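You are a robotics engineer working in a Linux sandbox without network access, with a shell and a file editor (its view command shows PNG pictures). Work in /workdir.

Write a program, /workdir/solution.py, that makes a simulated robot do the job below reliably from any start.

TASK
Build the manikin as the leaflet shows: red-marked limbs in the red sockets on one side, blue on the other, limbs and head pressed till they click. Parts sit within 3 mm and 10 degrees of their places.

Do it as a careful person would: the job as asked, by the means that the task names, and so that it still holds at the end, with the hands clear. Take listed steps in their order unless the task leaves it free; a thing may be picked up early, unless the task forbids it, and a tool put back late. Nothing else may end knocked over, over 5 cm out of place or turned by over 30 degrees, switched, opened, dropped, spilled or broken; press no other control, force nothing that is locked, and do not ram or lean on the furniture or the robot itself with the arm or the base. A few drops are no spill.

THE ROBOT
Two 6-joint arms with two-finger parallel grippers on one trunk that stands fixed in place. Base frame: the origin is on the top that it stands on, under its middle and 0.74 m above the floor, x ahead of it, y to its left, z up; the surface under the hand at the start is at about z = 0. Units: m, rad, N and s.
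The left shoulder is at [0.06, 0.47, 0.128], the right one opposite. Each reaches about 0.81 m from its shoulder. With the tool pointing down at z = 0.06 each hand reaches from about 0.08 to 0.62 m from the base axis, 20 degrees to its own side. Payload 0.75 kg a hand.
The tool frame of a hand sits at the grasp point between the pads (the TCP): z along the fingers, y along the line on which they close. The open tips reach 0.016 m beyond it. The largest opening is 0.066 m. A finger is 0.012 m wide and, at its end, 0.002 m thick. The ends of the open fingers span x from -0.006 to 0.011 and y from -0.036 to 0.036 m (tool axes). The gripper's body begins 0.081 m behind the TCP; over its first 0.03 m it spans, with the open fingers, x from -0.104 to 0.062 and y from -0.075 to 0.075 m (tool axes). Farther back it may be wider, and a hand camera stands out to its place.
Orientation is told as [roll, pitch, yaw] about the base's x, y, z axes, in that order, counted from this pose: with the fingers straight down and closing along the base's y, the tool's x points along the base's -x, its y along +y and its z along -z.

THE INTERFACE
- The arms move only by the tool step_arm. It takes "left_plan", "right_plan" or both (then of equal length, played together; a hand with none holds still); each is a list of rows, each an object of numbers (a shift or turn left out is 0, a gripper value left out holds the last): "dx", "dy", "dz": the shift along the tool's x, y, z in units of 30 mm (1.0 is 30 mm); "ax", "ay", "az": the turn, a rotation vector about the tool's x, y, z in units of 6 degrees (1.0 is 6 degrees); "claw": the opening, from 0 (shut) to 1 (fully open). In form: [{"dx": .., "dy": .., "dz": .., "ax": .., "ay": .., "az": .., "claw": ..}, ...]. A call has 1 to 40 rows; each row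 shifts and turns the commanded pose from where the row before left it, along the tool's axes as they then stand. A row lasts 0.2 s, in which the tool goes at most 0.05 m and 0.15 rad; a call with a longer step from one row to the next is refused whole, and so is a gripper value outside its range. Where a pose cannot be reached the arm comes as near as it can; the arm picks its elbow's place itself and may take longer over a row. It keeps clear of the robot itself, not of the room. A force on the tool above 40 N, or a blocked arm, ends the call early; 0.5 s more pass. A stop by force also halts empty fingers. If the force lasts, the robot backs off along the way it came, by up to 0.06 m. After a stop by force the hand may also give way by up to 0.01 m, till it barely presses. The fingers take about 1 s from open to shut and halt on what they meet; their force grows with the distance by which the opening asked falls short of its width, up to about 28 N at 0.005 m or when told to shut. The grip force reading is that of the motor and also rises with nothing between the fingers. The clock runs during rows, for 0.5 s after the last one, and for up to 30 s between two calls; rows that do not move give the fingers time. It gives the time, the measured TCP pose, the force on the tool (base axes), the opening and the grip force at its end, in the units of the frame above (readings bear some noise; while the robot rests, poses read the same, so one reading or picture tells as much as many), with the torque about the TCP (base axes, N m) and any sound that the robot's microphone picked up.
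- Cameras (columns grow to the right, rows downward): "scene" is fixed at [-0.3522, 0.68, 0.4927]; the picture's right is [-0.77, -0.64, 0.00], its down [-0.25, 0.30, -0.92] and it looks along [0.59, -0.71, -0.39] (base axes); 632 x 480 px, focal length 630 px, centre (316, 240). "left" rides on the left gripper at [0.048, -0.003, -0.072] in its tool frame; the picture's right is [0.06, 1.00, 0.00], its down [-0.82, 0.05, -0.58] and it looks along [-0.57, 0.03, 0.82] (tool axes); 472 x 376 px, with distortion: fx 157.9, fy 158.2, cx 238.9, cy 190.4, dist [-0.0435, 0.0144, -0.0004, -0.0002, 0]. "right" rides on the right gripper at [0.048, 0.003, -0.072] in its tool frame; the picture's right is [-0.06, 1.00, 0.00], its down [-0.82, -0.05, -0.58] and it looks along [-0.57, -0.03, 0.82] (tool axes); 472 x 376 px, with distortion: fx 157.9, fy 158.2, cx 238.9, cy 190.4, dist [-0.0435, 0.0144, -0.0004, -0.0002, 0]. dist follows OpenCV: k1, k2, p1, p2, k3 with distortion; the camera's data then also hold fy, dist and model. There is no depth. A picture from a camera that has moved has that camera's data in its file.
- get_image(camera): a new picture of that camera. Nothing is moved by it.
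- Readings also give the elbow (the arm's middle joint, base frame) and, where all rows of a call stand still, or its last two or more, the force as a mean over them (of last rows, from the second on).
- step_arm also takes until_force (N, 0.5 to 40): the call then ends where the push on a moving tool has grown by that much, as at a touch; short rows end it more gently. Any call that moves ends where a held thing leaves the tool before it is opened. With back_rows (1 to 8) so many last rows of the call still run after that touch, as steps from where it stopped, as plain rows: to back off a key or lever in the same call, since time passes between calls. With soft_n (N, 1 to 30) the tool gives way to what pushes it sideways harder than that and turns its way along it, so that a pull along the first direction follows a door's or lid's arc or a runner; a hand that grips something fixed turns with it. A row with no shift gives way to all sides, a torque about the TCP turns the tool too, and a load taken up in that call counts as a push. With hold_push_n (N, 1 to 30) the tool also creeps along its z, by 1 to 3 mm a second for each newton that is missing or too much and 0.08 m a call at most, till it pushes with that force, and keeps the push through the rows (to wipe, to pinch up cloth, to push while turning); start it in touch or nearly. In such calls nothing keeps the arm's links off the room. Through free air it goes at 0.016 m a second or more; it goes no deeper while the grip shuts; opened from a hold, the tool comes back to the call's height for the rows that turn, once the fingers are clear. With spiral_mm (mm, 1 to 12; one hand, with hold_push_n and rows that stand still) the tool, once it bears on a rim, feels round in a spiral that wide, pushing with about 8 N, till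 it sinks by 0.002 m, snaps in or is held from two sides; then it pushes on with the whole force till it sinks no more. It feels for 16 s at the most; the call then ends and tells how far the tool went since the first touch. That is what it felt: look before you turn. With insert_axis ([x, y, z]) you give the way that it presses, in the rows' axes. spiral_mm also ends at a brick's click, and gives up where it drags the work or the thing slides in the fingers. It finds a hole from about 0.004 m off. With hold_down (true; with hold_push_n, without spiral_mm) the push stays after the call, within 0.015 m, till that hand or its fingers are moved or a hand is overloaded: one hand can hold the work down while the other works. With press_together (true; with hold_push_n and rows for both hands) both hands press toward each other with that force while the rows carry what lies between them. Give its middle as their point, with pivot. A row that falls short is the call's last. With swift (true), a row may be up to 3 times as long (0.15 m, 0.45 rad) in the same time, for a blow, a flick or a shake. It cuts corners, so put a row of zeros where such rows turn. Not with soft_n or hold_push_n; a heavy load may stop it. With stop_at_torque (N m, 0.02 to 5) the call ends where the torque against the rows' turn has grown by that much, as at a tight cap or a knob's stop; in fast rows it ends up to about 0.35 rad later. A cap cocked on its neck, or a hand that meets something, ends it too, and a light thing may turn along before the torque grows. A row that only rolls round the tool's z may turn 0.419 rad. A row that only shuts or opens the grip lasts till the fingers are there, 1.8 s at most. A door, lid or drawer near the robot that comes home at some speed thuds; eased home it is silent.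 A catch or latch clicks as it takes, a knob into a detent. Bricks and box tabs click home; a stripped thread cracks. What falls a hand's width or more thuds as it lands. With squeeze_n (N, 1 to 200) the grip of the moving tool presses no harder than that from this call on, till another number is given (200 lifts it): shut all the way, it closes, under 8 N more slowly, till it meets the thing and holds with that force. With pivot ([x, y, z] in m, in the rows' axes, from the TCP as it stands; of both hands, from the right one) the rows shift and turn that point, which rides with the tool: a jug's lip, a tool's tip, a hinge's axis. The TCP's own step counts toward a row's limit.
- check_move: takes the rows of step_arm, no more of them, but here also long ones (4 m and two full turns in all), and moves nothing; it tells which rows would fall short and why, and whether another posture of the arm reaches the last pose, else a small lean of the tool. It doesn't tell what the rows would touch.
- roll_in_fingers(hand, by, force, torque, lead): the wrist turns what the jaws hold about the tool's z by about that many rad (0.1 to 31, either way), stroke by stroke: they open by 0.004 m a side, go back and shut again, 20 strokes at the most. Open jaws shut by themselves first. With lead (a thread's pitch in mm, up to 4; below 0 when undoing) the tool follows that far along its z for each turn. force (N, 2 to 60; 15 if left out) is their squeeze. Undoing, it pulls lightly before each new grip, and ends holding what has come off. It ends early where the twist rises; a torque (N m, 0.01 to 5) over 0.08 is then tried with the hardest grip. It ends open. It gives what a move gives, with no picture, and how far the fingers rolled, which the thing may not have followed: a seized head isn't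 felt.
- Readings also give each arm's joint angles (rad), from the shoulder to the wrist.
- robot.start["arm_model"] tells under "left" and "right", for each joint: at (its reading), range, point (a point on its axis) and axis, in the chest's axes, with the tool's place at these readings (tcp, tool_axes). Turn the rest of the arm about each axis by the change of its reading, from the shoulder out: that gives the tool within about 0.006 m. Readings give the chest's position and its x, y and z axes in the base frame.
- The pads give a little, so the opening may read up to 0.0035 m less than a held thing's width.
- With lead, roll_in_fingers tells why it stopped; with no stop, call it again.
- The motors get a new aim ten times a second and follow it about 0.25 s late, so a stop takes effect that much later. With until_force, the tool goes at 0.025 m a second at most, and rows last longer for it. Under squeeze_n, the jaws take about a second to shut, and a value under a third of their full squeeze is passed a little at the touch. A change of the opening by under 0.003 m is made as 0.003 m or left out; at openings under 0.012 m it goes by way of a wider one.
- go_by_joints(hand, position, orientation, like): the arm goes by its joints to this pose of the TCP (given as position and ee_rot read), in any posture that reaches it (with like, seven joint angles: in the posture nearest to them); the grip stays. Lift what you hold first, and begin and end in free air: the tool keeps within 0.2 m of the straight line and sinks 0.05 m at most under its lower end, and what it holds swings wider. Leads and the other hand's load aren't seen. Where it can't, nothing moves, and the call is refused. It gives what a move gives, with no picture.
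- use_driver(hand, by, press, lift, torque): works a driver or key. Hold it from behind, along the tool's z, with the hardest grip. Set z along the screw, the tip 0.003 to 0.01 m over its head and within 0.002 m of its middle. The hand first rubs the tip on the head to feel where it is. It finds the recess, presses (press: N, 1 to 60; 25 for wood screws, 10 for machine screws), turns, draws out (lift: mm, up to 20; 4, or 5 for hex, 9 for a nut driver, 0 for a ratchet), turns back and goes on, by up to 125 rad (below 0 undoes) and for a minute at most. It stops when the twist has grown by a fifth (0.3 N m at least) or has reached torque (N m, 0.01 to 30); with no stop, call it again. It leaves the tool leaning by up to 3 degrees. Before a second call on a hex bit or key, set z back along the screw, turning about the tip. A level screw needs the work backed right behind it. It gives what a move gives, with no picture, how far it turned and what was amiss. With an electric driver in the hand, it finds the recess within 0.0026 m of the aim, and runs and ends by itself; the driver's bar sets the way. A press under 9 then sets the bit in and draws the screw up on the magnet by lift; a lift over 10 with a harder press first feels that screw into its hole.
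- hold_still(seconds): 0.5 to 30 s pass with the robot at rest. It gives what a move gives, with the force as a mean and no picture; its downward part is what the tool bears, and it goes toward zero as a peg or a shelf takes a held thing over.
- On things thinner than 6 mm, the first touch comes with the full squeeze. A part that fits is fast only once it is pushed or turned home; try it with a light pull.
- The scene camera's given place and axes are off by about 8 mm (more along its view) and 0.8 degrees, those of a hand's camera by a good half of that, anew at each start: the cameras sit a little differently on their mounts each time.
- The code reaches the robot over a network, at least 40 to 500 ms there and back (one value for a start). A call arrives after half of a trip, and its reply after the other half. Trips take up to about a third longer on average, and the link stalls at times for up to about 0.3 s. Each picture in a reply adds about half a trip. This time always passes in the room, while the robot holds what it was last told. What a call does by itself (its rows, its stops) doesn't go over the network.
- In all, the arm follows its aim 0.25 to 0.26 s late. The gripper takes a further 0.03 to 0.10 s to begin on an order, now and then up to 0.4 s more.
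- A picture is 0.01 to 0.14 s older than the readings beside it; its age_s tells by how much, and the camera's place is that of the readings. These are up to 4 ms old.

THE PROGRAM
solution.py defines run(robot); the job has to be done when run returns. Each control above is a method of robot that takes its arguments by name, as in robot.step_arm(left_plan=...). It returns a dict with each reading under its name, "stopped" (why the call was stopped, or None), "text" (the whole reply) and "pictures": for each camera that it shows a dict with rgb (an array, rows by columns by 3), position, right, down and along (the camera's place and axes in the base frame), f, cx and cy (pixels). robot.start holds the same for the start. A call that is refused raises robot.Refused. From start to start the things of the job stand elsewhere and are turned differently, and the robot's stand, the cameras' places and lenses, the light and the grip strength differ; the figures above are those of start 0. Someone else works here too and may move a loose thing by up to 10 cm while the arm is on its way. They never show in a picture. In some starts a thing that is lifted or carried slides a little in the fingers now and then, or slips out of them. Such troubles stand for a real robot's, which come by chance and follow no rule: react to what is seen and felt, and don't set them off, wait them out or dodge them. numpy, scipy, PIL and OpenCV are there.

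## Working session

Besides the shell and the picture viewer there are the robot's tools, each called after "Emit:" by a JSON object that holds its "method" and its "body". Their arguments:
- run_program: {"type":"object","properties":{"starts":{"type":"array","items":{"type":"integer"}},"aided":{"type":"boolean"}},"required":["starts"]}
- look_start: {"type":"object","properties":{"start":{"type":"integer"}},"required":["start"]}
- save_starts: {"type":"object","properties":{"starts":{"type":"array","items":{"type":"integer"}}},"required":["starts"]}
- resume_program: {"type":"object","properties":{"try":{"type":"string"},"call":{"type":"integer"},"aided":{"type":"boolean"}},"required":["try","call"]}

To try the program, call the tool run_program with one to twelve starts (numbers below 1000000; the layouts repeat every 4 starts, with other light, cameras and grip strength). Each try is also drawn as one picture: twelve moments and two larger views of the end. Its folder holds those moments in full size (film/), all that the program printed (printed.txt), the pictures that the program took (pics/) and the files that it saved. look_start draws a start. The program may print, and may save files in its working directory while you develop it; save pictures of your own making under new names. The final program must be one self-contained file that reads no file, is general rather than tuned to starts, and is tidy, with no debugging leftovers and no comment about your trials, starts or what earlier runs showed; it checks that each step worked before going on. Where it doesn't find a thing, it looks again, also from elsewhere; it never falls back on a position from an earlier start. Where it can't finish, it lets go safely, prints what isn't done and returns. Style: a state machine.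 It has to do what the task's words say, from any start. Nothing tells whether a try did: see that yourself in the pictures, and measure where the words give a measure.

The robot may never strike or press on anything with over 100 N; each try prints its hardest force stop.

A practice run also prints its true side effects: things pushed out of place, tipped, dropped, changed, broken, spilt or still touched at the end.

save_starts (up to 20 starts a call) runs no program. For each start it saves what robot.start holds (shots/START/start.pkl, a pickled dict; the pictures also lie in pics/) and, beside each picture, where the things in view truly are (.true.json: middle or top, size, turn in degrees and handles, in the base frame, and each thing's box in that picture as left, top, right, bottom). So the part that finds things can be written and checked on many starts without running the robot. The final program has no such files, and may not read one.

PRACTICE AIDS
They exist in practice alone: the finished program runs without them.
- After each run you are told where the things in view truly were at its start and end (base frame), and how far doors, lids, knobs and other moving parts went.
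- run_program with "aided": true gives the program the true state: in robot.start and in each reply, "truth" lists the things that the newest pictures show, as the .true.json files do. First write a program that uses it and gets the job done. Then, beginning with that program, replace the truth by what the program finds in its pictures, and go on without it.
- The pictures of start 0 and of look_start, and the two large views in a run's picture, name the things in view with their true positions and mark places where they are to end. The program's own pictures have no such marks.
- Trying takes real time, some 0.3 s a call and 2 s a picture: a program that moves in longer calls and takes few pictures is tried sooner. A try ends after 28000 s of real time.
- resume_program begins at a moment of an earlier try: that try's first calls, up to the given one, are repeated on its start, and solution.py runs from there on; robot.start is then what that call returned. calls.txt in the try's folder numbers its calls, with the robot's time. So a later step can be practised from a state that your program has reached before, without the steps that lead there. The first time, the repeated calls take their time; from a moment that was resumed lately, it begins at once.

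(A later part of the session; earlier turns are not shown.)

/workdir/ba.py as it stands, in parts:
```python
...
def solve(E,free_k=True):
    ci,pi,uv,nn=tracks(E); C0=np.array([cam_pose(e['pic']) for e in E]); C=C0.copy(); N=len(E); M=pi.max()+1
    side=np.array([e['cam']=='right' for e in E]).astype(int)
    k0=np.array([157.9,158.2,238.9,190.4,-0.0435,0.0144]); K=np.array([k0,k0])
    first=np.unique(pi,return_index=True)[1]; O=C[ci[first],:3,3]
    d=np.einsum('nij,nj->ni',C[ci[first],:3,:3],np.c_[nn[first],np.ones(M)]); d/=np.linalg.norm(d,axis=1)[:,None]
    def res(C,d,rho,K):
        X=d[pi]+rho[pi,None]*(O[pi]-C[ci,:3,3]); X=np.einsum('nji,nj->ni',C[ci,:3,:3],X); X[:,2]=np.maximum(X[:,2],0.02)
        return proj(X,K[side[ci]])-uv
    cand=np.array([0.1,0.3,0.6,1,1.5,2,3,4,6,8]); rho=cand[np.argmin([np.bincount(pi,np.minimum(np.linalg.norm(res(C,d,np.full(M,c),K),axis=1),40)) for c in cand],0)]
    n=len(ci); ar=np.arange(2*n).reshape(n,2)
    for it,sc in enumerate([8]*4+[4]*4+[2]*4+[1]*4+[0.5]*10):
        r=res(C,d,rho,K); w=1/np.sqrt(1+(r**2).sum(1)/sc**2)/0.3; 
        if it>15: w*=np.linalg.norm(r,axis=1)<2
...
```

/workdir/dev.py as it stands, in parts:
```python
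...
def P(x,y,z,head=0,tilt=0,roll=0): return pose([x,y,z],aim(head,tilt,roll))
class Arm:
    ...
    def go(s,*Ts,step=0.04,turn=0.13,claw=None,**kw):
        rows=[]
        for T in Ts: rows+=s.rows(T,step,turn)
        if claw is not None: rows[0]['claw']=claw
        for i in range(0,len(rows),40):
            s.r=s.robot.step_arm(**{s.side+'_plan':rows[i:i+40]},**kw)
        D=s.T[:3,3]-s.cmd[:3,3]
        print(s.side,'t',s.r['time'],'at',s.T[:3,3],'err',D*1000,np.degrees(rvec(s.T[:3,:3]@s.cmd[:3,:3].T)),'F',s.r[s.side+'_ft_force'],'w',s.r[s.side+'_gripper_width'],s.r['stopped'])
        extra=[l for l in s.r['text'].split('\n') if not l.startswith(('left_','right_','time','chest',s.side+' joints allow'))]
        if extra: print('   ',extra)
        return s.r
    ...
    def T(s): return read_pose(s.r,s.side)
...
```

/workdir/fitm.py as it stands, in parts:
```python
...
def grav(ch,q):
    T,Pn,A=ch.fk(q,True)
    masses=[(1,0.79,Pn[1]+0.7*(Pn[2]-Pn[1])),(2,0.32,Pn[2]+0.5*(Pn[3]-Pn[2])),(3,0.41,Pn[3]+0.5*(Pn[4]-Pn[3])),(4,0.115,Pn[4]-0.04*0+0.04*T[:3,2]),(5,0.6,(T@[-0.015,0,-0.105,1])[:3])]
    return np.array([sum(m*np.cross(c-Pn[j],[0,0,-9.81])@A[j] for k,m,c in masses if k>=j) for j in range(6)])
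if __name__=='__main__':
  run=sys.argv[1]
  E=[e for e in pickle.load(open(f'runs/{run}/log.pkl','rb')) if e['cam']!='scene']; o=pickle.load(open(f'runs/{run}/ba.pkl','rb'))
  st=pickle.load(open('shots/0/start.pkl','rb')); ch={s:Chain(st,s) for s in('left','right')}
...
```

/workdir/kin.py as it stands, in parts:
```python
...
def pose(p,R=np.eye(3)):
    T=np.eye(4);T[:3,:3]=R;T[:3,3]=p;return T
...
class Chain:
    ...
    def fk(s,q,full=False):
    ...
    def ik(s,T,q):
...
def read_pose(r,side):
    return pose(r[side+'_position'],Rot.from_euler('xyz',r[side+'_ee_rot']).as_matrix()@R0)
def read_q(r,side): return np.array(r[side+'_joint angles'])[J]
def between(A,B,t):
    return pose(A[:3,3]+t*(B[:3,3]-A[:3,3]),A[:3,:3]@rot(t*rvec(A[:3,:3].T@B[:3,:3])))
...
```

```bash
cd /workdir; export OMP_NUM_THREADS=1 OPENBLAS_NUM_THREADS=1; sed -i 's/for use in \[.*\]:$/for use in [(0,0,0,0),(1,0,0,0),(0,0,1,0),(1,1,1,0)]:/; s/if use in\[.*\]:/if use in[(0,0,0,0),(1,1,1,0)]:/' fitm.py; for r in 005_start2 005_start6; do (python3 ba.py $r k; python3 fitm.py $r) > v/$r.txt 2>&1 & done; wait; cat v/005_start2.txt v/005_start6.txt
```

```text
obs 11942 pts 2092 median 0.26903738687429823 inl 0.8459219561212528
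[[157.8305 158.2213 238.5083 189.8964  -0.0426   0.014 ]
 [157.9485 158.3993 238.5612 189.8508  -0.0428   0.0141]]
(0, 0, 0, 0) chi2/dof 0.76 rms mm [0.45 0.85 0.53] deg [0.07 0.1  0.08]
  off [-0.19  0.34 -0.31 -0.03  1.08 -1.55] mount [2.6 2.7 0.6] [ 0.03 -0.01  0.69] 
   comp [-0.  0.  0.  0.  0. -0.] gsign [ 0.  0. -0.  0.  0. -0.] dir [-0.  0. -0. -0.  0.  0.] gain [-0. -0. -0. -0. -0.  0.]
  off [-0.67  0.18  0.08  2.41 -0.13  0.58] mount [-0.4  7.  -4.3] [-0.41 -0.54  0.26] 
   comp [0. 0. 0. 0. 0. 0.] gsign [0. 0. 0. 0. 0. 0.] dir [0. 0. 0. 0. 0. 0.] gain [0. 0. 0. 0. 0. 0.]
(1, 0, 0, 0) chi2/dof 0.72 rms mm [0.43 0.82 0.5 ] deg [0.07 0.1  0.08]
(0, 0, 1, 0) chi2/dof 0.71 rms mm [0.45 0.82 0.52] deg [0.07 0.09 0.07]
(1, 1, 1, 0) chi2/dof 0.67 rms mm [0.43 0.8  0.5 ] deg [0.07 0.09 0.07]
  off [-0.19  0.34 -0.34 -0.03  1.09 -1.54] mount [2.5 2.7 0.3] [ 0.01 -0.03  0.69] 
   comp [ 0.    0.01  0.06  0.05 -0.12 -0.01] gsign [ 0.   -0.09 -0.15 -0.    0.04 -0.06] dir [ 0.01 -0.   -0.02  0.    0.01  0.01] gain [ 0.  0.  0.  0. -0.  0.]
  off [-0.65  0.2   0.15  2.42 -0.17  0.58] mount [-0.4  7.  -4.3] [-0.4  -0.52  0.26] 
   comp [ 0.   -0.01 -0.05 -0.19  0.07  0.  ] gsign [ 0.    0.02  0.07 -0.02  0.02 -0.05] dir [ 0.02 -0.02 -0.01  0.    0.02 -0.01] gain [0. 0. 0. 0. 0. 0.]
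obs 10419 pts 1815 median 0.29214047221686 inl 0.8348210000959785
[[157.9331 158.3542 238.4873 189.8449  -0.0439   0.0149]
 [157.8391 158.2086 238.4934 190.1073  -0.0436   0.0141]]
(0, 0, 0, 0) chi2/dof 0.77 rms mm [0.59 1.02 0.5 ] deg [0.08 0.09 0.07]
  off [-0.17  0.4  -0.39 -0.02  1.08 -1.61] mount [ 3.4 -5.5  0.1] [-0.01  0.36  0.72] 
   comp [-0.  0.  0. -0.  0.  0.] gsign [ 0. -0.  0. -0. -0.  0.] dir [ 0. -0. -0.  0. -0.  0.] gain [-0. -0.  0. -0.  0. -0.]
  off [-0.73  0.28  0.06  2.44 -0.11  0.68] mount [ 3.9 -3.7 -4.6] [0.08 0.01 0.3 ] 
   comp [0. 0. 0. 0. 0. 0.] gsign [0. 0. 0. 0. 0. 0.] dir [0. 0. 0. 0. 0. 0.] gain [0. 0. 0. 0. 0. 0.]
(1, 0, 0, 0) chi2/dof 0.73 rms mm [0.57 0.94 0.46] deg [0.08 0.09 0.07]
(0, 0, 1, 0) chi2/dof 0.73 rms mm [0.56 0.95 0.49] deg [0.08 0.09 0.07]
(1, 1, 1, 0) chi2/dof 0.68 rms mm [0.53 0.86 0.45] deg [0.08 0.09 0.06]
  off [-0.15  0.3  -0.59 -0.03  1.14 -1.61] mount [ 3.3 -5.5 -0.1] [-0.02  0.35  0.71] 
   comp [ 0.    0.01  0.14  0.09 -0.33  0.  ] gsign [ 0.    0.03 -0.26 -0.    0.02  0.07] dir [ 0.03 -0.01 -0.03  0.   -0.01  0.02] gain [-0.  0. -0.  0. -0. -0.]
  off [-0.72  0.34  0.31  2.46 -0.16  0.68] mount [ 3.9 -3.6 -4.6] [0.07 0.   0.3 ] 
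   comp [-0.   -0.02 -0.11  0.02  0.04 -0.  ] gsign [ 0.    0.    0.14 -0.05  0.02 -0.15] dir [ 0.03 -0.   -0.02 -0.    0.01  0.02] gain [0. 0. 0. 0. 0. 0.]
```

```bash
cd /workdir
cat > fr.py <<'EOF'
from fitm import *
import cv2
def plot(series,out,cols=6,W=320,H=260):
    ims=[]
    for title,x,y,c in series:
        im=np.full((H,W,3),255,np.uint8); x=np.array(x);y=np.array(y)
        X=(x-x.min())/(np.ptp(x)+1e-9)*(W-20)+10; Y=H-10-(y-y.min())/(np.ptp(y)+1e-9)*(H-45)
        for a,b,k in zip(X,Y,c): cv2.circle(im,(int(a),int(b)),2,[(255,0,0),(0,160,0),(0,0,255)][int(k)+1],-1)
        cv2.putText(im,title,(2,12),0,0.42,(0,0,0),1); cv2.putText(im,'x %.2f..%.2f y %.2f..%.2f'%(x.min(),x.max(),y.min(),y.max()),(2,27),0,0.42,(0,0,0),1); cv2.rectangle(im,(0,0),(W-1,H-1),(0,0,0)); ims.append(im)
    while len(ims)%cols: ims.append(ims[0]*0)
    cv2.imwrite(out,np.vstack([np.hstack(ims[i:i+cols]) for i in range(0,len(ims),cols)]))
if __name__=='__main__':
  ser=[]
  for run,s,side in[('005_start2',2,'left'),('005_start6',6,'right')]:
    st=pickle.load(open(f'shots/{s}/start.pkl','rb')); ch=Chain(st,side)
    E=[e for e in pickle.load(open(f'runs/{run}/log.pkl','rb')) if e['cam']==side]
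    Q=np.array([read_q(e['r'],side) for e in E]); G=np.array([grav(ch,q) for q in Q])
    tau=np.array([ch.jac(q)[1].T@np.r_[e['r'][side+'_ft_force'],e['r'][side+'_moment']] for e,q in zip(E,Q)])
    def lag(x): return np.array([ch.ik(pose(x[:3],rot(x[3:6]))@e['cmd'],q)-q for e,q in zip(E,Q)])
    def res(x): 
        return (lag(x)-x[6:12]*tau-x[12:18]*G).ravel()
    f=least_squares(res,np.zeros(18),diff_step=None,x_scale=0.01,jac=lambda x:np.array([(res(x+1e-3*v)-res(x-1e-3*v))/2e-3 for v in np.eye(18)]).T,max_nfev=5)
    D=pose(f.x[:3],rot(f.x[3:6])); T0=read_pose(st,side); print('cmd0-meas0',(D@T0-T0)[:3,3]*1000,np.degrees(f.x[3:6]),'Kp',1/f.x[6:12],'g',f.x[12:18]/f.x[6:12],'res',res(f.x).reshape(-1,6).std(0))
    Lg=lag(f.x); dn=[np.zeros(6)]
    for i in range(1,len(E)):
        qa=ch.ik(between(E[i-1]['cmd'],E[i]['cmd'],0.8),Q[i]); qb=ch.ik(E[i]['cmd'],Q[i]); d=qb-qa; dn.append(np.sign(d)*(np.abs(d)>0.02))
    dn=np.array(dn)
    for j in range(6): ser.append((f'{side} j{j} lag(deg) vs grav',G[:,j] if j else Q[:,0],np.degrees(Lg[:,j]),dn[:,j]))
    for j in range(6): ser.append((f'{side} j{j} lag(deg) vs tau',tau[:,j],np.degrees(Lg[:,j]),dn[:,j]))
  plot(ser,'v/m.png')
EOF
python3 fr.py
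```

```text
cmd0-meas0 [0.7941 1.1778 6.5855] [-0.081  -1.2969  0.1516] Kp [-639.5238  400.9997 -305.2091 -731.4974 1374.8517  -22.9425] g [ 0.     -0.9986  0.737  12.8806 -8.2522  2.3545] res [0.0063 0.0073 0.0055 0.0038 0.0051 0.0061]
cmd0-meas0 [-0.6029 -0.2897  4.4975] [ 0.3973 -0.8622  0.0459] Kp [-180.0934  591.5528 -258.2313  198.5242 1188.5589  -27.5025] g [ 9.242  -1.2857  0.7541 -3.049  -6.9492  2.6085] res [0.0069 0.0068 0.0049 0.0056 0.0055 0.0076]
```

View /workdir/v/m.png

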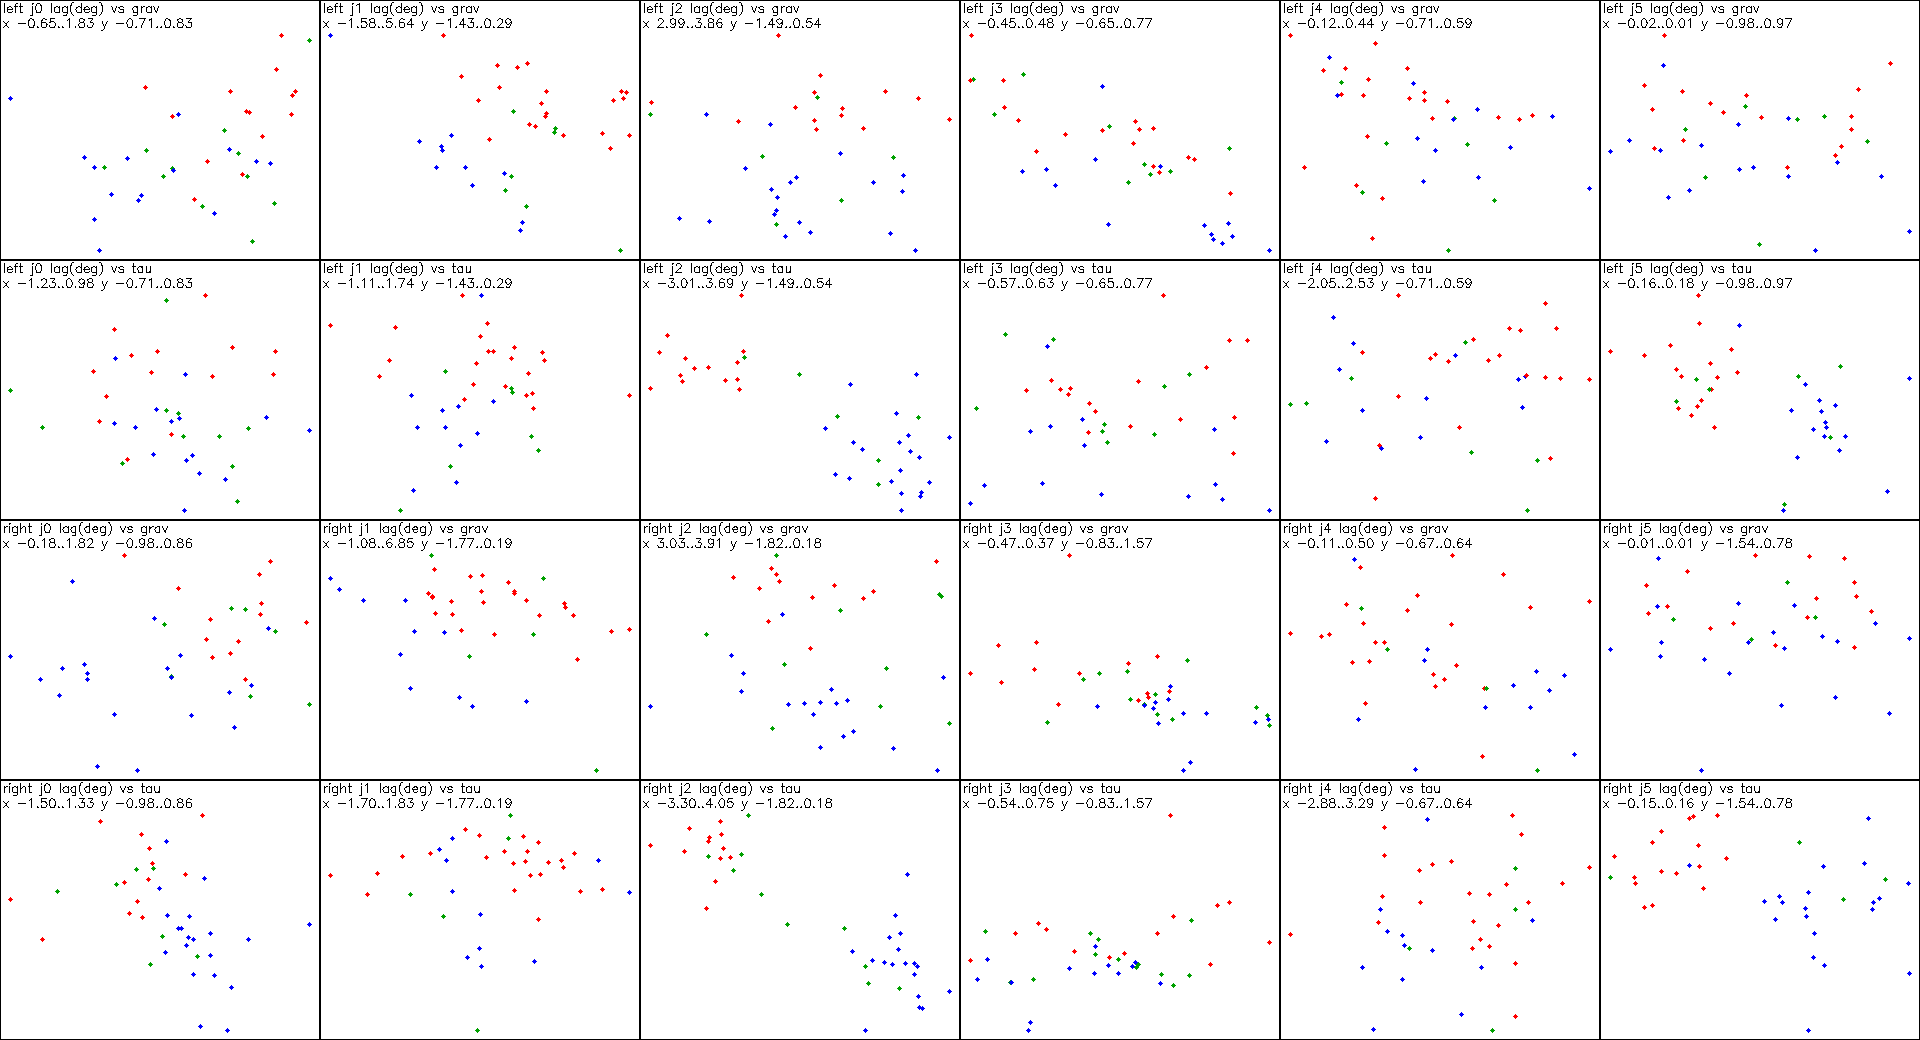

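```bash
cd /workdir; cat > solution.py <<'EOF'
import sys; sys.path.insert(0,'/workdir')
from dev import *
def run(robot):
    sys.stdout=open('out.txt','w')
    log=[]; l=Arm(robot,'left',log); rec=[]
    def note(tag): rec.append((tag,l.cmd.copy(),{k:v for k,v in l.r.items() if k not in('pictures','arm_model','truth')}))
    note('s')
    l.go(P(.3,.4,.34,-30,10))
    H=P(.22,.06,.33,-80,45)
    l.go(H); note('a')
    q=l.ch.ik(H,read_q(l.r,'left'))
    d=0
    for sgn,n in((1,12),(-1,22),(1,22),(-1,12)):
        for i in range(n):
            d+=sgn*np.radians(.15); l.go(l.ch.fk(q+d)); note('w')
    for k in range(4):
        l.go(P(.3,.3,.3,10*k,0)); l.go(P(.2,.3,.25,-40,40,10));
        for sgn in(1,-1):
            l.go(l.ch.fk(q-sgn*0.06)); l.go(H); note('r%d'%sgn); l.go(H); note('r%d'%sgn)
    l.r=robot.hold_still(seconds=3); note('h')
    pickle.dump(rec,open('rec.pkl','wb'))
    sys.stdout.flush()
EOF
```

```text
(no output)
```

Emit:
{"method": "run_program", "body": {"starts": [2]}}

```text
start 2: the program ran to its end; ended at 120 s after 103 calls; force stops 0; side effects: none; picture: runs/006_start2/film.png
truly, at the start (base frame, m): manikin stand middle [0.24, -0.018, 0.149], turned -97.0 degrees; manikin pelvis middle [0.111, -0.026, 0.016], turned -107.0 degrees; manikin waist ball middle [0.105, 0.062, 0.009], turned -103.0 degrees; manikin chest middle [0.016, 0.186, 0.029], turned -102.0 degrees; manikin neck middle [0.025, -0.164, 0.008], turned -94.0 degrees; straight manikin leg middle [0.206, 0.203, 0.084], turned -107.0 degrees; bent manikin leg middle [0.232, -0.179, 0.084], turned -103.0 degrees; raised manikin arm middle [0.242, 0.313, 0.15], turned -107.0 degrees; hanging manikin arm middle [0.197, -0.297, 0.07],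 turned -103.0 degrees; manikin head middle [0.032, -0.23, 0.02], turned -91.0 degrees; limb holder middle [0.222, 0.245, 0.053], turned -107.0 degrees; limb holder middle [0.218, -0.235, 0.053], turned -103.0 degrees; leaflet middle [0.443, 0.067, 0.133], turned -92.0 degrees
truly, at the end (base frame, m): manikin stand middle [0.24, -0.018, 0.149], turned -97.0 degrees; manikin pelvis middle [0.111, -0.026, 0.016], turned -107.0 degrees; manikin waist ball middle [0.105, 0.062, 0.009], turned -103.0 degrees; manikin chest middle [0.016, 0.186, 0.029], turned -102.0 degrees; manikin neck middle [0.025, -0.164, 0.008], turned -94.0 degrees; straight manikin leg middle [0.206, 0.203, 0.084], turned -107.0 degrees; bent manikin leg middle [0.232, -0.179, 0.084], turned -103.0 degrees; raised manikin arm middle [0.242, 0.313, 0.15], turned -107.0 degrees; hanging manikin arm middle [0.197, -0.297, 0.07], turned -103.0 degrees; manikin head middle [0.032, -0.23, 0.02], turned -91.0 degrees; leaflet middle [0.443, 0.067, 0.133], turned -92.0 degrees; limb holder middle [0.222, 0.245, 0.053], turned -107.0 degrees; limb holder middle [0.218, -0.235, 0.053], turned -103.0 degrees
```

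```bash
cd /workdir; cat > fr2.py <<'EOF'
from fr import *
import glob
rec=pickle.load(open(sorted(glob.glob('runs/*/rec.pkl'))[-1],'rb')); st=pickle.load(open('shots/2/start.pkl','rb')); ch=Chain(st,'left')
W=[]
for tag,c,r in rec:
    q=read_q(r,'left'); qc=ch.ik(c,q); q2=ch.ik(read_pose(r,'left'),q); tau=ch.jac(q)[1].T@np.r_[r['left_ft_force'],r['left_moment']]
    if tag=='w': W.append((qc,q,q2,tau))
    else: print(tag,np.degrees(qc-q).round(2),tau.round(2),r['left_ft_force'],r['left_moment'],r['left_position'])
W=np.array(W); dn=np.sign(np.gradient(W[:,0,0]))
ser=[(f'j{j} q vs cmd',np.degrees(W[:,0,j]-W[0,0,j]),np.degrees(W[:,1,j]-W[0,0,j]),dn) for j in range(6)]
ser+=[(f'j{j} lag vs cmd',np.degrees(W[:,0,j]-W[0,0,j]),np.degrees(W[:,0,j]-W[:,1,j]),dn) for j in range(6)]
ser+=[(f'j{j} tau vs lag',np.degrees(W[:,0,j]-W[:,1,j]),W[:,3,j],dn) for j in range(6)]
plot(ser,'v/m.png')
EOF
python3 fr2.py
```

```text
s [-0.03 -0.02  0.1   0.    0.01 -0.01] [ 0.15 -0.08  0.02  0.13  0.1   0.02] [-0.3, -0.5, 0.3] [-0.03, 0.04, 0.02] [0.3945, 0.4695, 0.2021]
a [-0.29  0.25 -0.95  1.99 -0.42 -1.14] [ 0.33  1.08  3.31 -0.15  1.97  0.04] [-3.5, 6.5, -5.4] [0.16, 0.05, 0.04] [0.2206, 0.0646, 0.3228]
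r1 [-0.57  0.48 -0.03  1.99 -0.02 -0.62] [-0.22 -1.77 -1.61 -0.07 -0.54 -0.1 ] [0.3, 0.7, 3.5] [-0.08, -0.15, -0.01] [0.2204, 0.0623, 0.3315]
r1 [-0.57  0.36 -0.15  1.88 -0.08 -0.62] [-0.01 -1.77 -1.89  0.07 -0.73 -0.08] [0.2, -0.4, 3.9] [-0.11, -0.13, -0.01] [0.2198, 0.062, 0.3306]
r-1 [-1.09 -0.84 -0.43  1.76 -0.88 -1.25] [0.15 1.97 1.54 0.12 0.41 0.16] [0.1, -1.4, -3.6] [0.06, 0.22, 0.03] [0.2164, 0.0592, 0.3175]
r-1 [-1.09 -0.84 -0.32  1.76 -0.88 -1.25] [0.19 1.61 1.4  0.07 0.45 0.13] [-0.3, -0.8, -3.1] [0.09, 0.14, 0.06] [0.2167, 0.0592, 0.3183]
r1 [-0.29  0.76 -0.2   1.76 -0.08 -0.55] [-0.59 -1.22 -1.4  -0.21 -0.58 -0.1 ] [1.5, 0.1, 2.9] [-0.03, -0.12, -0.03] [0.2209, 0.0643, 0.3332]
r1 [-0.29  0.76 -0.2   1.48 -0.08 -0.56] [ 0.06 -1.32 -1.25  0.05 -0.46 -0.04] [-0.3, 0.1, 2.6] [-0.1, -0.13, 0.05] [0.2198, 0.0639, 0.3328]
r-1 [-0.57 -0.44 -1.01  1.36 -0.48 -0.85] [-0.45  2.18  1.62 -0.18  0.35  0.12] [1.5, -1.2, -3.9] [0.09, 0.16, 0.03] [0.2185, 0.062, 0.3174]
r-1 [-0.57 -0.33 -0.95  1.65 -0.3  -0.85] [-0.41  2.1   1.49 -0.26  0.33 -0.02] [1.7, -1.3, -3.6] [0.14, 0.09, -0.08] [0.2195, 0.0618, 0.3186]
r1 [-0.4   0.88 -0.95  1.77  0.78 -0.33] [-0.19 -1.98 -2.07 -0.08 -0.77 -0.14] [0.5, -0.1, 4.4] [-0.04, -0.21, 0.0] [0.221, 0.0637, 0.33]
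r1 [-0.4   0.64 -1.12  1.77  0.32 -0.58] [-0.08  0.13  1.14 -0.26  0.64 -0.13] [-1.0, 3.2, -2.1] [-0.06, -0.17, -0.03] [0.2202, 0.0645, 0.3265]
r-1 [-0.57 -0.56 -1.01  1.48 -0.3  -0.73] [0.19 1.75 1.3  0.11 0.36 0.13] [0.1, -1.5, -3.0] [0.1, 0.2, 0.01] [0.2188, 0.0609, 0.3161]
r-1 [-0.57 -0.44 -1.01  1.48  0.21 -0.56] [ 0.13  1.42  0.07  0.1  -0.35  0.1 ] [1.2, -4.3, -0.9] [0.16, 0.11, 0.06] [0.2196, 0.0601, 0.3183]
r1 [-0.17  0.47  0.08  1.76 -0.02 -0.44] [ 0.38 -1.39 -1.59  0.13 -0.63 -0.12] [-0.5, -1.0, 3.2] [-0.06, -0.17, -0.01] [0.2225, 0.0628, 0.3324]
r1 [-0.17  0.47 -0.15  1.48 -0.02 -0.44] [-0.09 -1.19 -1.3  -0.02 -0.46 -0.05] [0.3, -0.3, 2.9] [0.04, -0.09, 0.02] [0.2215, 0.0627, 0.3309]
r-1 [-0.29 -0.61 -1.01  0.96 -0.42 -0.33] [0.29 1.8  1.3  0.11 0.37 0.09] [0.0, -1.7, -3.0] [0.13, 0.18, -0.02] [0.2198, 0.0607, 0.3156]
r-1 [-0.29 -0.44 -1.01  1.36 -0.02 -0.33] [-0.48  1.23 -0.07 -0.13 -0.41 -0.  ] [2.7, -3.4, -0.6] [0.13, 0.11, -0.08] [0.221, 0.0612, 0.3178]
h [-0.29 -0.44 -0.95  1.36 -0.02 -0.33] [-0.57  1.3  -0.01 -0.18 -0.41 -0.01] [2.9, -3.3, -0.8] [0.11, 0.09, -0.08] [0.2209, 0.0613, 0.3189]
```

View /workdir/v/m.png

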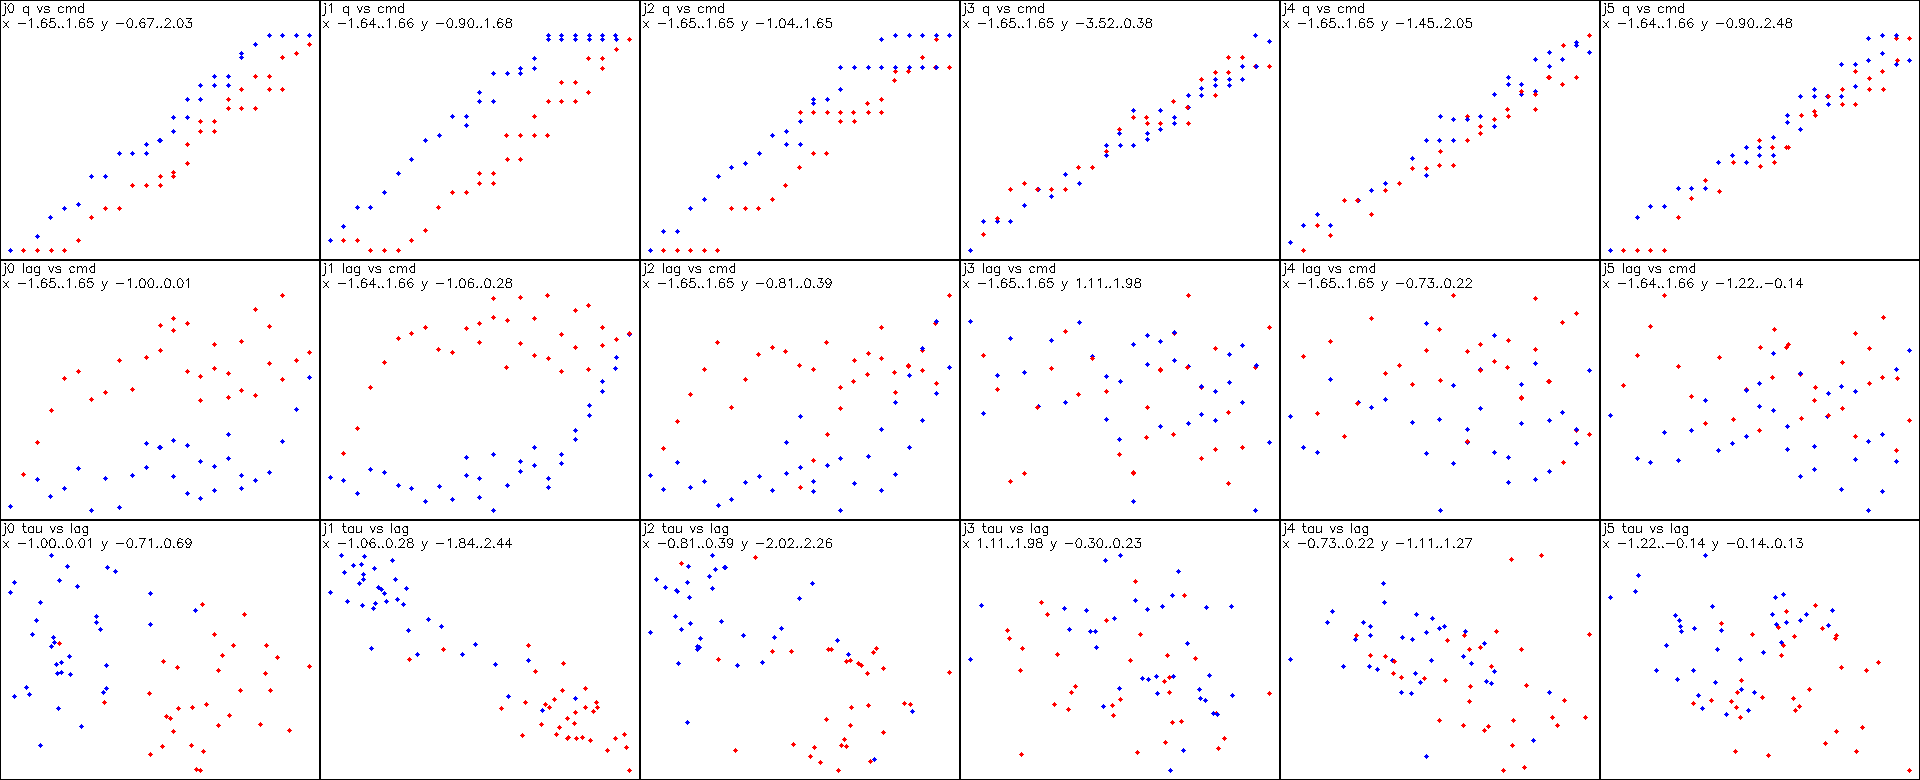

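```bash
cd /workdir
mkdir -p src; cat > src/10_geometry.py <<'EOF'
import cv2
import numpy as np
from scipy import ndimage, sparse
from scipy.spatial.transform import Rotation

SIDES = ("left", "right")
DEG = np.pi / 180
UP = np.array([0.0, 0.0, 1.0])
TOOL_DOWN = np.diag([-1.0, 1.0, -1.0])


# ---------------------------------------------------------------- geometry

def rot(vector):
    return cv2.Rodrigues(np.asarray(vector, float))[0]


def rotvec(matrix):
    return Rotation.from_matrix(matrix).as_rotvec()


def pose(position=(0, 0, 0), rotation=np.eye(3)):
    T = np.eye(4)
    T[:3, :3], T[:3, 3] = rotation, position
    return T


def flat_pose(x, y, z, yaw):
    return pose((x, y, z), rot(UP * yaw))


def inv(T):
    return pose(-T[:3, :3].T @ T[:3, 3], T[:3, :3].T)


def apply(T, points):
    return np.asarray(points) @ T[:3, :3].T + T[:3, 3]


def nudged(T, step):
    """T shifted by step[:3] and turned in its place by step[3:], in the outer frame."""
    return pose(T[:3, 3] + step[:3], rot(step[3:]) @ T[:3, :3])


def shifted(T, shift):
    return pose(T[:3, 3] + shift, T[:3, :3])


def gap(A, B):
    """The step that nudges B onto A."""
    return np.r_[A[:3, 3] - B[:3, 3], rotvec(A[:3, :3] @ B[:3, :3].T)]


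def between(A, B, share):
    return nudged(A, share * gap(B, A))


def norm(vectors):
    return np.linalg.norm(vectors, axis=-1)


def unit(vectors):
    vectors = np.asarray(vectors, float)
    return vectors / np.maximum(norm(vectors), 1e-12)[..., None]


def wrap(angle):
    return (angle + np.pi) % (2 * np.pi) - np.pi


def bearing(vector):
    return np.arctan2(vector[1], vector[0])


def tilt_of(T):
    return np.arccos(np.clip(T[2, 2], -1, 1))


def aim(heading, tilt, roll=0.0):
    """Tool axes with the fingers swung from straight down towards a heading."""
    return Rotation.from_euler("xyz", [roll, -tilt, heading]).as_matrix() @ TOOL_DOWN


def axes_matrix(axes):
    u, _, vt = np.linalg.svd(np.array(axes, float).T)
    return u @ vt


class Chain:
    """Kinematics of one arm, in the base frame."""

    def __init__(self, start, side):
        model = start["arm_model"][side]
        chest = pose(np.round(start["chest position"], 3), axes_matrix(start["chest axes"]))
        self.used = [i for i, axis in enumerate(model["axis"]) if any(axis)]
        at, axis, point, limits = (np.array(model[key])[self.used]
                                   for key in ("at", "axis", "point", "range"))
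        self.at, self.limits = at, limits
        self.axes, self.points = unit(axis) @ chest[:3, :3].T, apply(chest, point)
        self.tool = chest @ pose(model["tcp"], axes_matrix(model["tool_axes"]))

    def forward(self, q):
        """The tool's pose, and a point on each joint's axis with that axis."""
        R, t = np.eye(3), np.zeros(3)
        points, axes = np.empty((6, 3)), np.empty((6, 3))
        for i in range(6):
            points[i], axes[i] = R @ self.points[i] + t, R @ self.axes[i]
            R = R @ rot(self.axes[i] * (q[i] - self.at[i]))
            t = points[i] - R @ self.points[i]
        return pose(t, R) @ self.tool, points, axes

    def jacobian(self, q):
        T, points, axes = self.forward(q)
        return T, np.vstack([np.cross(axes, T[:3, 3] - points).T, axes.T])

    def solve(self, target, q):
        """Joint angles near q that reach the target, or None."""
        for _ in range(30):
            T, J = self.jacobian(q)
            error = gap(target, T)
            if np.abs(error).max() < 2e-5:
                return q
            step = np.linalg.solve(J.T @ J + 1e-5 * np.eye(6), J.T @ error)
            q = np.clip(q + step * min(1.0, 0.4 / np.abs(step).max()), *self.limits.T)
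        return None
EOF
cat > src/20_camera.py <<'EOF'


# ---------------------------------------------------------------- pictures and calibration

class Rig:
    """An arm with its camera: what the readings say, and how the truth differs from that."""

    def __init__(self, start, side):
        self.side = side
        self.chain = Chain(start, side)
        self.told_mount = inv(self.chain.tool) @ told_pose(start["pictures"][side])
        self.errors = np.zeros(12)      # six joint offsets, then the camera's shift and turn

    def tool(self, q):
        return self.chain.forward(q + self.errors[:6])[0]

    def mount(self):
        return nudged(self.told_mount, self.errors[6:])

    def solve(self, target, q):
        """The joint readings at which the tool truly is at the target, or None."""
        q = self.chain.solve(target, q + self.errors[:6])
        return None if q is None else q - self.errors[:6]

    def camera_jacobian(self, q):
        """How the camera's pose changes with the twelve errors."""
        T, points, axes = self.chain.forward(q + self.errors[:6])
        eye, R = (T @ self.mount())[:3, 3], T[:3, :3]
        J = np.zeros((6, 12))
        J[:3, :6], J[3:, :6] = np.cross(axes, eye - points).T, axes.T
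        J[:3, 6:9], J[3:, 9:] = R, R
        return J


def told_pose(picture):
    return pose(picture["position"], axes_matrix([picture[k] for k in ("right", "down", "along")]))


class View:
    """One picture of a hand camera."""

    def __init__(self, picture, rig, q, opening):
        self.rig, self.opening = rig, opening
        self.rgb = np.asarray(picture["rgb"], np.uint8)
        self.size = np.array(self.rgb.shape[1::-1])
        self.focal = np.array([picture["f"], picture.get("fy", picture["f"])])
        self.centre = np.array([picture["cx"], picture["cy"]]) - 0.5
        self.dist = np.array(picture.get("dist", np.zeros(5)), float)
        exact = rig.chain.solve(told_pose(picture) @ inv(rig.told_mount), q)
        self.q = q if exact is None else exact
        self.place()

    def place(self):
        self.tool = self.rig.tool(self.q)
        self.pose = self.tool @ self.rig.mount()

    def pixels(self, points):
        """Pixel places of points given in the camera's frame."""
        depth = np.maximum(points[..., 2], 0.2 * norm(points[..., :2]) + 1e-6)
        x, y = points[..., 0] / depth, points[..., 1] / depth
        k1, k2, p1, p2, k3 = self.dist
        r = x * x + y * y
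        s = np.minimum(r, 4.0)
        radial = 1 + s * (k1 + s * (k2 + s * k3))
        return np.stack([x * radial + 2 * p1 * x * y + p2 * (r + 2 * x * x),
                         y * radial + 2 * p2 * x * y + p1 * (r + 2 * y * y)], -1) * self.focal + self.centre

    def project(self, points):
        return self.pixels(apply(inv(self.pose), points))

    def rays(self, pixels):
        """Directions of pixels in the camera's frame."""
        flat = ((np.asarray(pixels, float) - self.centre) / self.focal).reshape(-1, 1, 2)
        flat = cv2.undistortPoints(flat, np.eye(3), self.dist)[:, 0]
        return unit(np.c_[flat, np.ones(len(flat))])


def find_features(view):
    mask = np.full(view.rgb.shape[:2], 255, np.uint8)
    for corners in finger_outlines(view):
        cv2.fillConvexPoly(mask, np.round(corners).astype(np.int32), 0)
    mask = cv2.erode(mask, np.ones((17, 17), np.uint8))
    sift = cv2.SIFT_create(1200, contrastThreshold=0.012, enable_precise_upscale=True)
    points, looks = sift.detectAndCompute(cv2.cvtColor(view.rgb, cv2.COLOR_RGB2GRAY), mask)
    if len(points) < 10:
        return None
    pixels = np.array([point.pt for point in points])
    return pixels, view.rays(pixels), np.sqrt(looks / looks.sum(1, keepdims=True))


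def match_features(first, second):
    """Index pairs of features that look alike and agree on one camera motion."""
    likeness = first[2] @ second[2].T
    best = likeness.argmax(1)
    top = -np.partition(-likeness, 1, axis=1)[:, :2]
    mutual = likeness.argmax(0)[best] == np.arange(len(best))
    i = np.flatnonzero(mutual & (1 - top[:, 0] < 0.6 * (1 - top[:, 1])))
    if len(i) < 15:
        return []
    a, b = (rays[:, :2] / rays[:, 2:] for rays in (first[1][i], second[1][best[i]]))
    agree = cv2.findEssentialMat(a, b, np.eye(3), cv2.RANSAC, 0.999, 0.005)[1]
    if agree is None or agree.sum() < 15:
        return []
    i = i[agree[:, 0] > 0]
    return list(zip(i, best[i]))


def feature_tracks(views):
    """Sightings of points that show in several views: view index, point index, pixel, ray."""
    features = [find_features(view) for view in views]
    parent = {}

    def root(key):
        while parent.setdefault(key, key) != key:
            key = parent[key]
        return key

    for i, view in enumerate(views):
        for j in range(i):
            if features[i] and features[j] and view.pose[:3, 2] @ views[j].pose[:3, 2] > 0.4:
                for a, b in match_features(features[i], features[j]):
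                    parent[root((i, a))] = root((j, b))
    groups = {}
    for key in list(parent):
        groups.setdefault(root(key), []).append(key)
    tracks = [g for g in groups.values() if 3 <= len(g) == len({i for i, _ in g})]
    return [np.array(column) for column in zip(*[
        (i, n, features[i][0][k], features[i][1][k]) for n, track in enumerate(tracks) for i, k in track])]


def calibrate(views, rigs):
    """Finds the rigs' errors by bundle adjustment; gives the number of sightings that fit."""
    columns = feature_tracks(views)
    if not columns:
        return 0
    seen_by, point, pixels, rays = columns
    cameras = np.array([view.pose for view in views])
    n_views, n_points, n_seen = len(views), point.max() + 1, len(point)
    first = np.unique(point, return_index=True)[1]
    anchors = cameras[seen_by[first], :3, 3]
    directions = np.einsum("nij,nj->ni", cameras[seen_by[first], :3, :3], rays[first])
    groups = [np.flatnonzero(seen_by == i) for i in range(n_views)]

    def misses(offsets):
        local = np.einsum("nji,nj->ni", cameras[seen_by, :3, :3], offsets)
        out = np.empty((n_seen, 2))
        for view, group in zip(views, groups):
            out[group] = view.pixels(local[group]) - pixels[group]
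        return out

    def offsets_at(nearness):
        return directions[point] + nearness[point, None] * (anchors[point] - cameras[seen_by, :3, 3])

    trials = np.array([0.1, 0.3, 0.6, 1, 1.5, 2, 3, 4, 6, 8])
    costs = [np.bincount(point, np.minimum(norm(misses(offsets_at(np.full(n_points, t)))), 40)) for t in trials]
    nearness = trials[np.argmin(costs, 0)]

    n_free = 6 * n_views + 12 * len(rigs)
    wobble = np.r_[[0.0003] * 3, [0.06 * DEG] * 3]
    spread = np.tile(np.r_[[2 * DEG] * 6, [0.005] * 3, [0.6 * DEG] * 3], len(rigs))
    lines = np.arange(2 * n_seen).reshape(-1, 2, 1)

    def blocks(values, index, width):
        places = index[:, None, None] * values.shape[2] + np.arange(values.shape[2])
        line, place = np.broadcast_arrays(lines, places)
        return sparse.csr_matrix((values.ravel(), (line.ravel(), place.ravel())), (2 * n_seen, width))

    for scale in np.repeat([8, 4, 2, 1, 0.5, 0.4], 4):
        offsets = offsets_at(nearness)
        miss = misses(offsets)
        weight = (norm(miss) < 5 * scale) / np.sqrt(1 + (norm(miss) / scale) ** 2) / 0.4
        slope = np.stack([misses(offsets + 1e-6 * e) - miss for e in np.eye(3)], -1) * 1e6 * weight[:, None, None]
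        across = unit(np.cross(directions, [0.3, 0.2, 1.0]))
        across = np.stack([across, np.cross(directions, across)], -1)
        baseline = anchors[point] - cameras[seen_by, :3, 3]
        A = blocks(np.concatenate([-slope * nearness[point, None, None], np.cross(slope, offsets[:, None])], -1),
                   seen_by, n_free)
        B = blocks(slope @ np.concatenate([across[point], baseline[..., None]], -1), point, 3 * n_points)
        residual = (miss * weight[:, None]).ravel()
        D = (B.T @ B + sparse.diags(np.tile([9, 9, 0.25], n_points))).tobsr((3, 3))
        D.data = np.linalg.inv(D.data)
        AB = A.T @ B
        H = (A.T @ A - AB @ D @ AB.T).toarray()
        g = A.T @ residual - AB @ (D @ (B.T @ residual))

        ties, slack = np.zeros((6 * n_views, n_free)), np.zeros(6 * n_views)
        for i, view in enumerate(views):
            rows, at = slice(6 * i, 6 * i + 6), 6 * n_views + 12 * rigs.index(view.rig)
            ties[rows, rows] = np.diag(1 / wobble)
            ties[rows, at:at + 12] = -view.rig.camera_jacobian(view.q) / wobble[:, None]
            slack[rows] = gap(cameras[i], view.pose) / wobble
        H += ties.T @ ties + np.diag(np.r_[np.zeros(6 * n_views), spread ** -2])
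        g += ties.T @ slack + np.r_[np.zeros(6 * n_views), np.concatenate([r.errors for r in rigs]) / spread ** 2]

        step = -np.linalg.solve(H, g)
        moves = -(D @ (B.T @ residual + AB.T @ step)).reshape(-1, 3)
        directions = directions + np.einsum("nij,nj->ni", across, moves[:, :2])
        nearness = np.clip(nearness + moves[:, 2], -0.1, 15)
        for rig, change in zip(rigs, step[6 * n_views:].reshape(-1, 12)):
            rig.errors = rig.errors + change
        for i, view in enumerate(views):
            cameras[i] = nudged(cameras[i], step[6 * i:6 * i + 6])
            view.place()
    return int((norm(misses(offsets_at(nearness))) < 1).sum())
EOF
cat > src/29_tmp.py <<'EOF'
def finger_outlines(view):
    return [np.array([(0,193),(120,188),(188,160),(190,175),(142,376),(0,376)]),np.array([(472,188),(370,188),(290,158),(286,175),(343,376),(472,376)])]
EOF
cat > build.py <<'EOF'
import glob,sys
txt=''.join(open(f).read() for f in sorted(glob.glob('/workdir/src/*.py')))
open('/workdir/manikin.py','w').write(txt)
if len(sys.argv)>1: open('/workdir/solution.py','w').write(txt)
EOF
cat > tcal.py <<'EOF'
from manikin import *
import pickle,time,sys
np.set_printoptions(precision=2,suppress=True,linewidth=200)
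def load(run,s):
    st=pickle.load(open(f'/workdir/shots/{s}/start.pkl','rb')); rigs={k:Rig(st,k) for k in SIDES}
    E=[e for e in pickle.load(open(f'/workdir/runs/{run}/log.pkl','rb')) if e['cam']!='scene']
    V=[]
    for e in E:
        v=View(e['pic'],rigs[e['cam']],np.array(e['r'][e['cam']+'_joint angles'])[[0,1,3,4,5,6]],e['r'][e['cam']+'_gripper_width']); v.tag=e['tag']; v.e=e; V.append(v)
    return rigs,V
def show(rigs):
    for r in rigs.values(): print('  ',r.errors[:6]/DEG,r.errors[6:9]*1000,r.errors[9:]/DEG)
if __name__=='__main__':
  for run,s in(('005_start2',2),('005_start6',6)):
    rigs,V=load(run,s); t=time.time()
    print(np.std([gap(v.rig.chain.forward(v.q)[0],pose(v.e['r'][v.rig.side+'_position'],Rotation.from_euler('xyz',v.e['r'][v.rig.side+'_ee_rot']).as_matrix()@TOOL_DOWN)) for v in V],0)*1000)
    print(calibrate(V,list(rigs.values())),time.time()-t); show(rigs); ref=[(v.pose,v.tool) for v in V]
    pickle.dump({k:(r.errors,r.told_mount) for k,r in rigs.items()},open(f'cal{s}.pkl','wb'))
    for sub in(slice(0,None,4),slice(1,None,4),slice(2,None,4),slice(3,None,3)):
        for r in rigs.values(): r.errors=np.zeros(12)
        for v in V: v.place()
        t=time.time(); n=calibrate(V[sub],list(rigs.values()))
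        for v in V: v.place()
        D=np.array([np.r_[gap(v.pose,a),gap(v.tool,b)[:3]] for v,(a,b) in zip(V,ref)])
        print(n,'%.1fs'%(time.time()-t),'cam mm',np.sqrt((D[:,:3]**2).mean(0))*1000,'deg',np.sqrt((D[:,3:6]**2).mean(0))/DEG,'tcp',np.sqrt((D[:,6:]**2).mean(0))*1000)
EOF
python3 build.py; export OMP_NUM_THREADS=1 OPENBLAS_NUM_THREADS=1; python3 tcal.py
```

```text
[0.24 0.37 0.2  0.9  0.92 0.68]
9515 40.533872842788696
   [-0.23  0.43 -0.38 -0.02  1.09 -2.08] [3.82 3.07 0.1 ] [0.07 0.02 0.15]
   [-0.73  0.19  0.11  2.43 -0.15  0.83] [ 0.75  6.5  -3.69] [-0.43 -0.55 -0.  ]
1131 3.3s cam mm [0.43 1.06 0.62] deg [0.05 0.03 0.07] tcp [0.54 0.46 0.37]
1411 3.8s cam mm [0.36 0.43 0.56] deg [0.07 0.04 0.03] tcp [0.29 0.27 0.37]
1010 3.0s cam mm [0.21 0.44 0.67] deg [0.08 0.06 0.05] tcp [0.19 0.31 0.42]
1955 4.2s cam mm [0.47 0.56 0.2 ] deg [0.04 0.03 0.06] tcp [0.4  0.23 0.14]
[0.25 0.33 0.31 1.26 0.92 0.71]
8239 42.44648861885071
   [-0.23  0.52 -0.43 -0.    1.09 -2.1 ] [ 3.19 -5.44 -0.67] [-0.01  0.45  0.25]
   [-0.75  0.22  0.07  2.47 -0.14  0.89] [ 4.18 -3.23 -4.04] [0.06 0.06 0.12]
794 3.7s cam mm [0.52 0.75 1.66] deg [0.14 0.1  0.08] tcp [0.33 0.35 0.87]
976 3.2s cam mm [0.49 0.42 1.45] deg [0.06 0.09 0.08] tcp [0.17 0.21 0.98]
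762 2.5s cam mm [0.37 1.15 0.5 ] deg [0.1  0.06 0.07] tcp [0.39 0.51 0.3 ]
1575 4.2s cam mm [0.38 0.26 0.26] deg [0.04 0.07 0.03] tcp [0.37 0.2  0.26]
```

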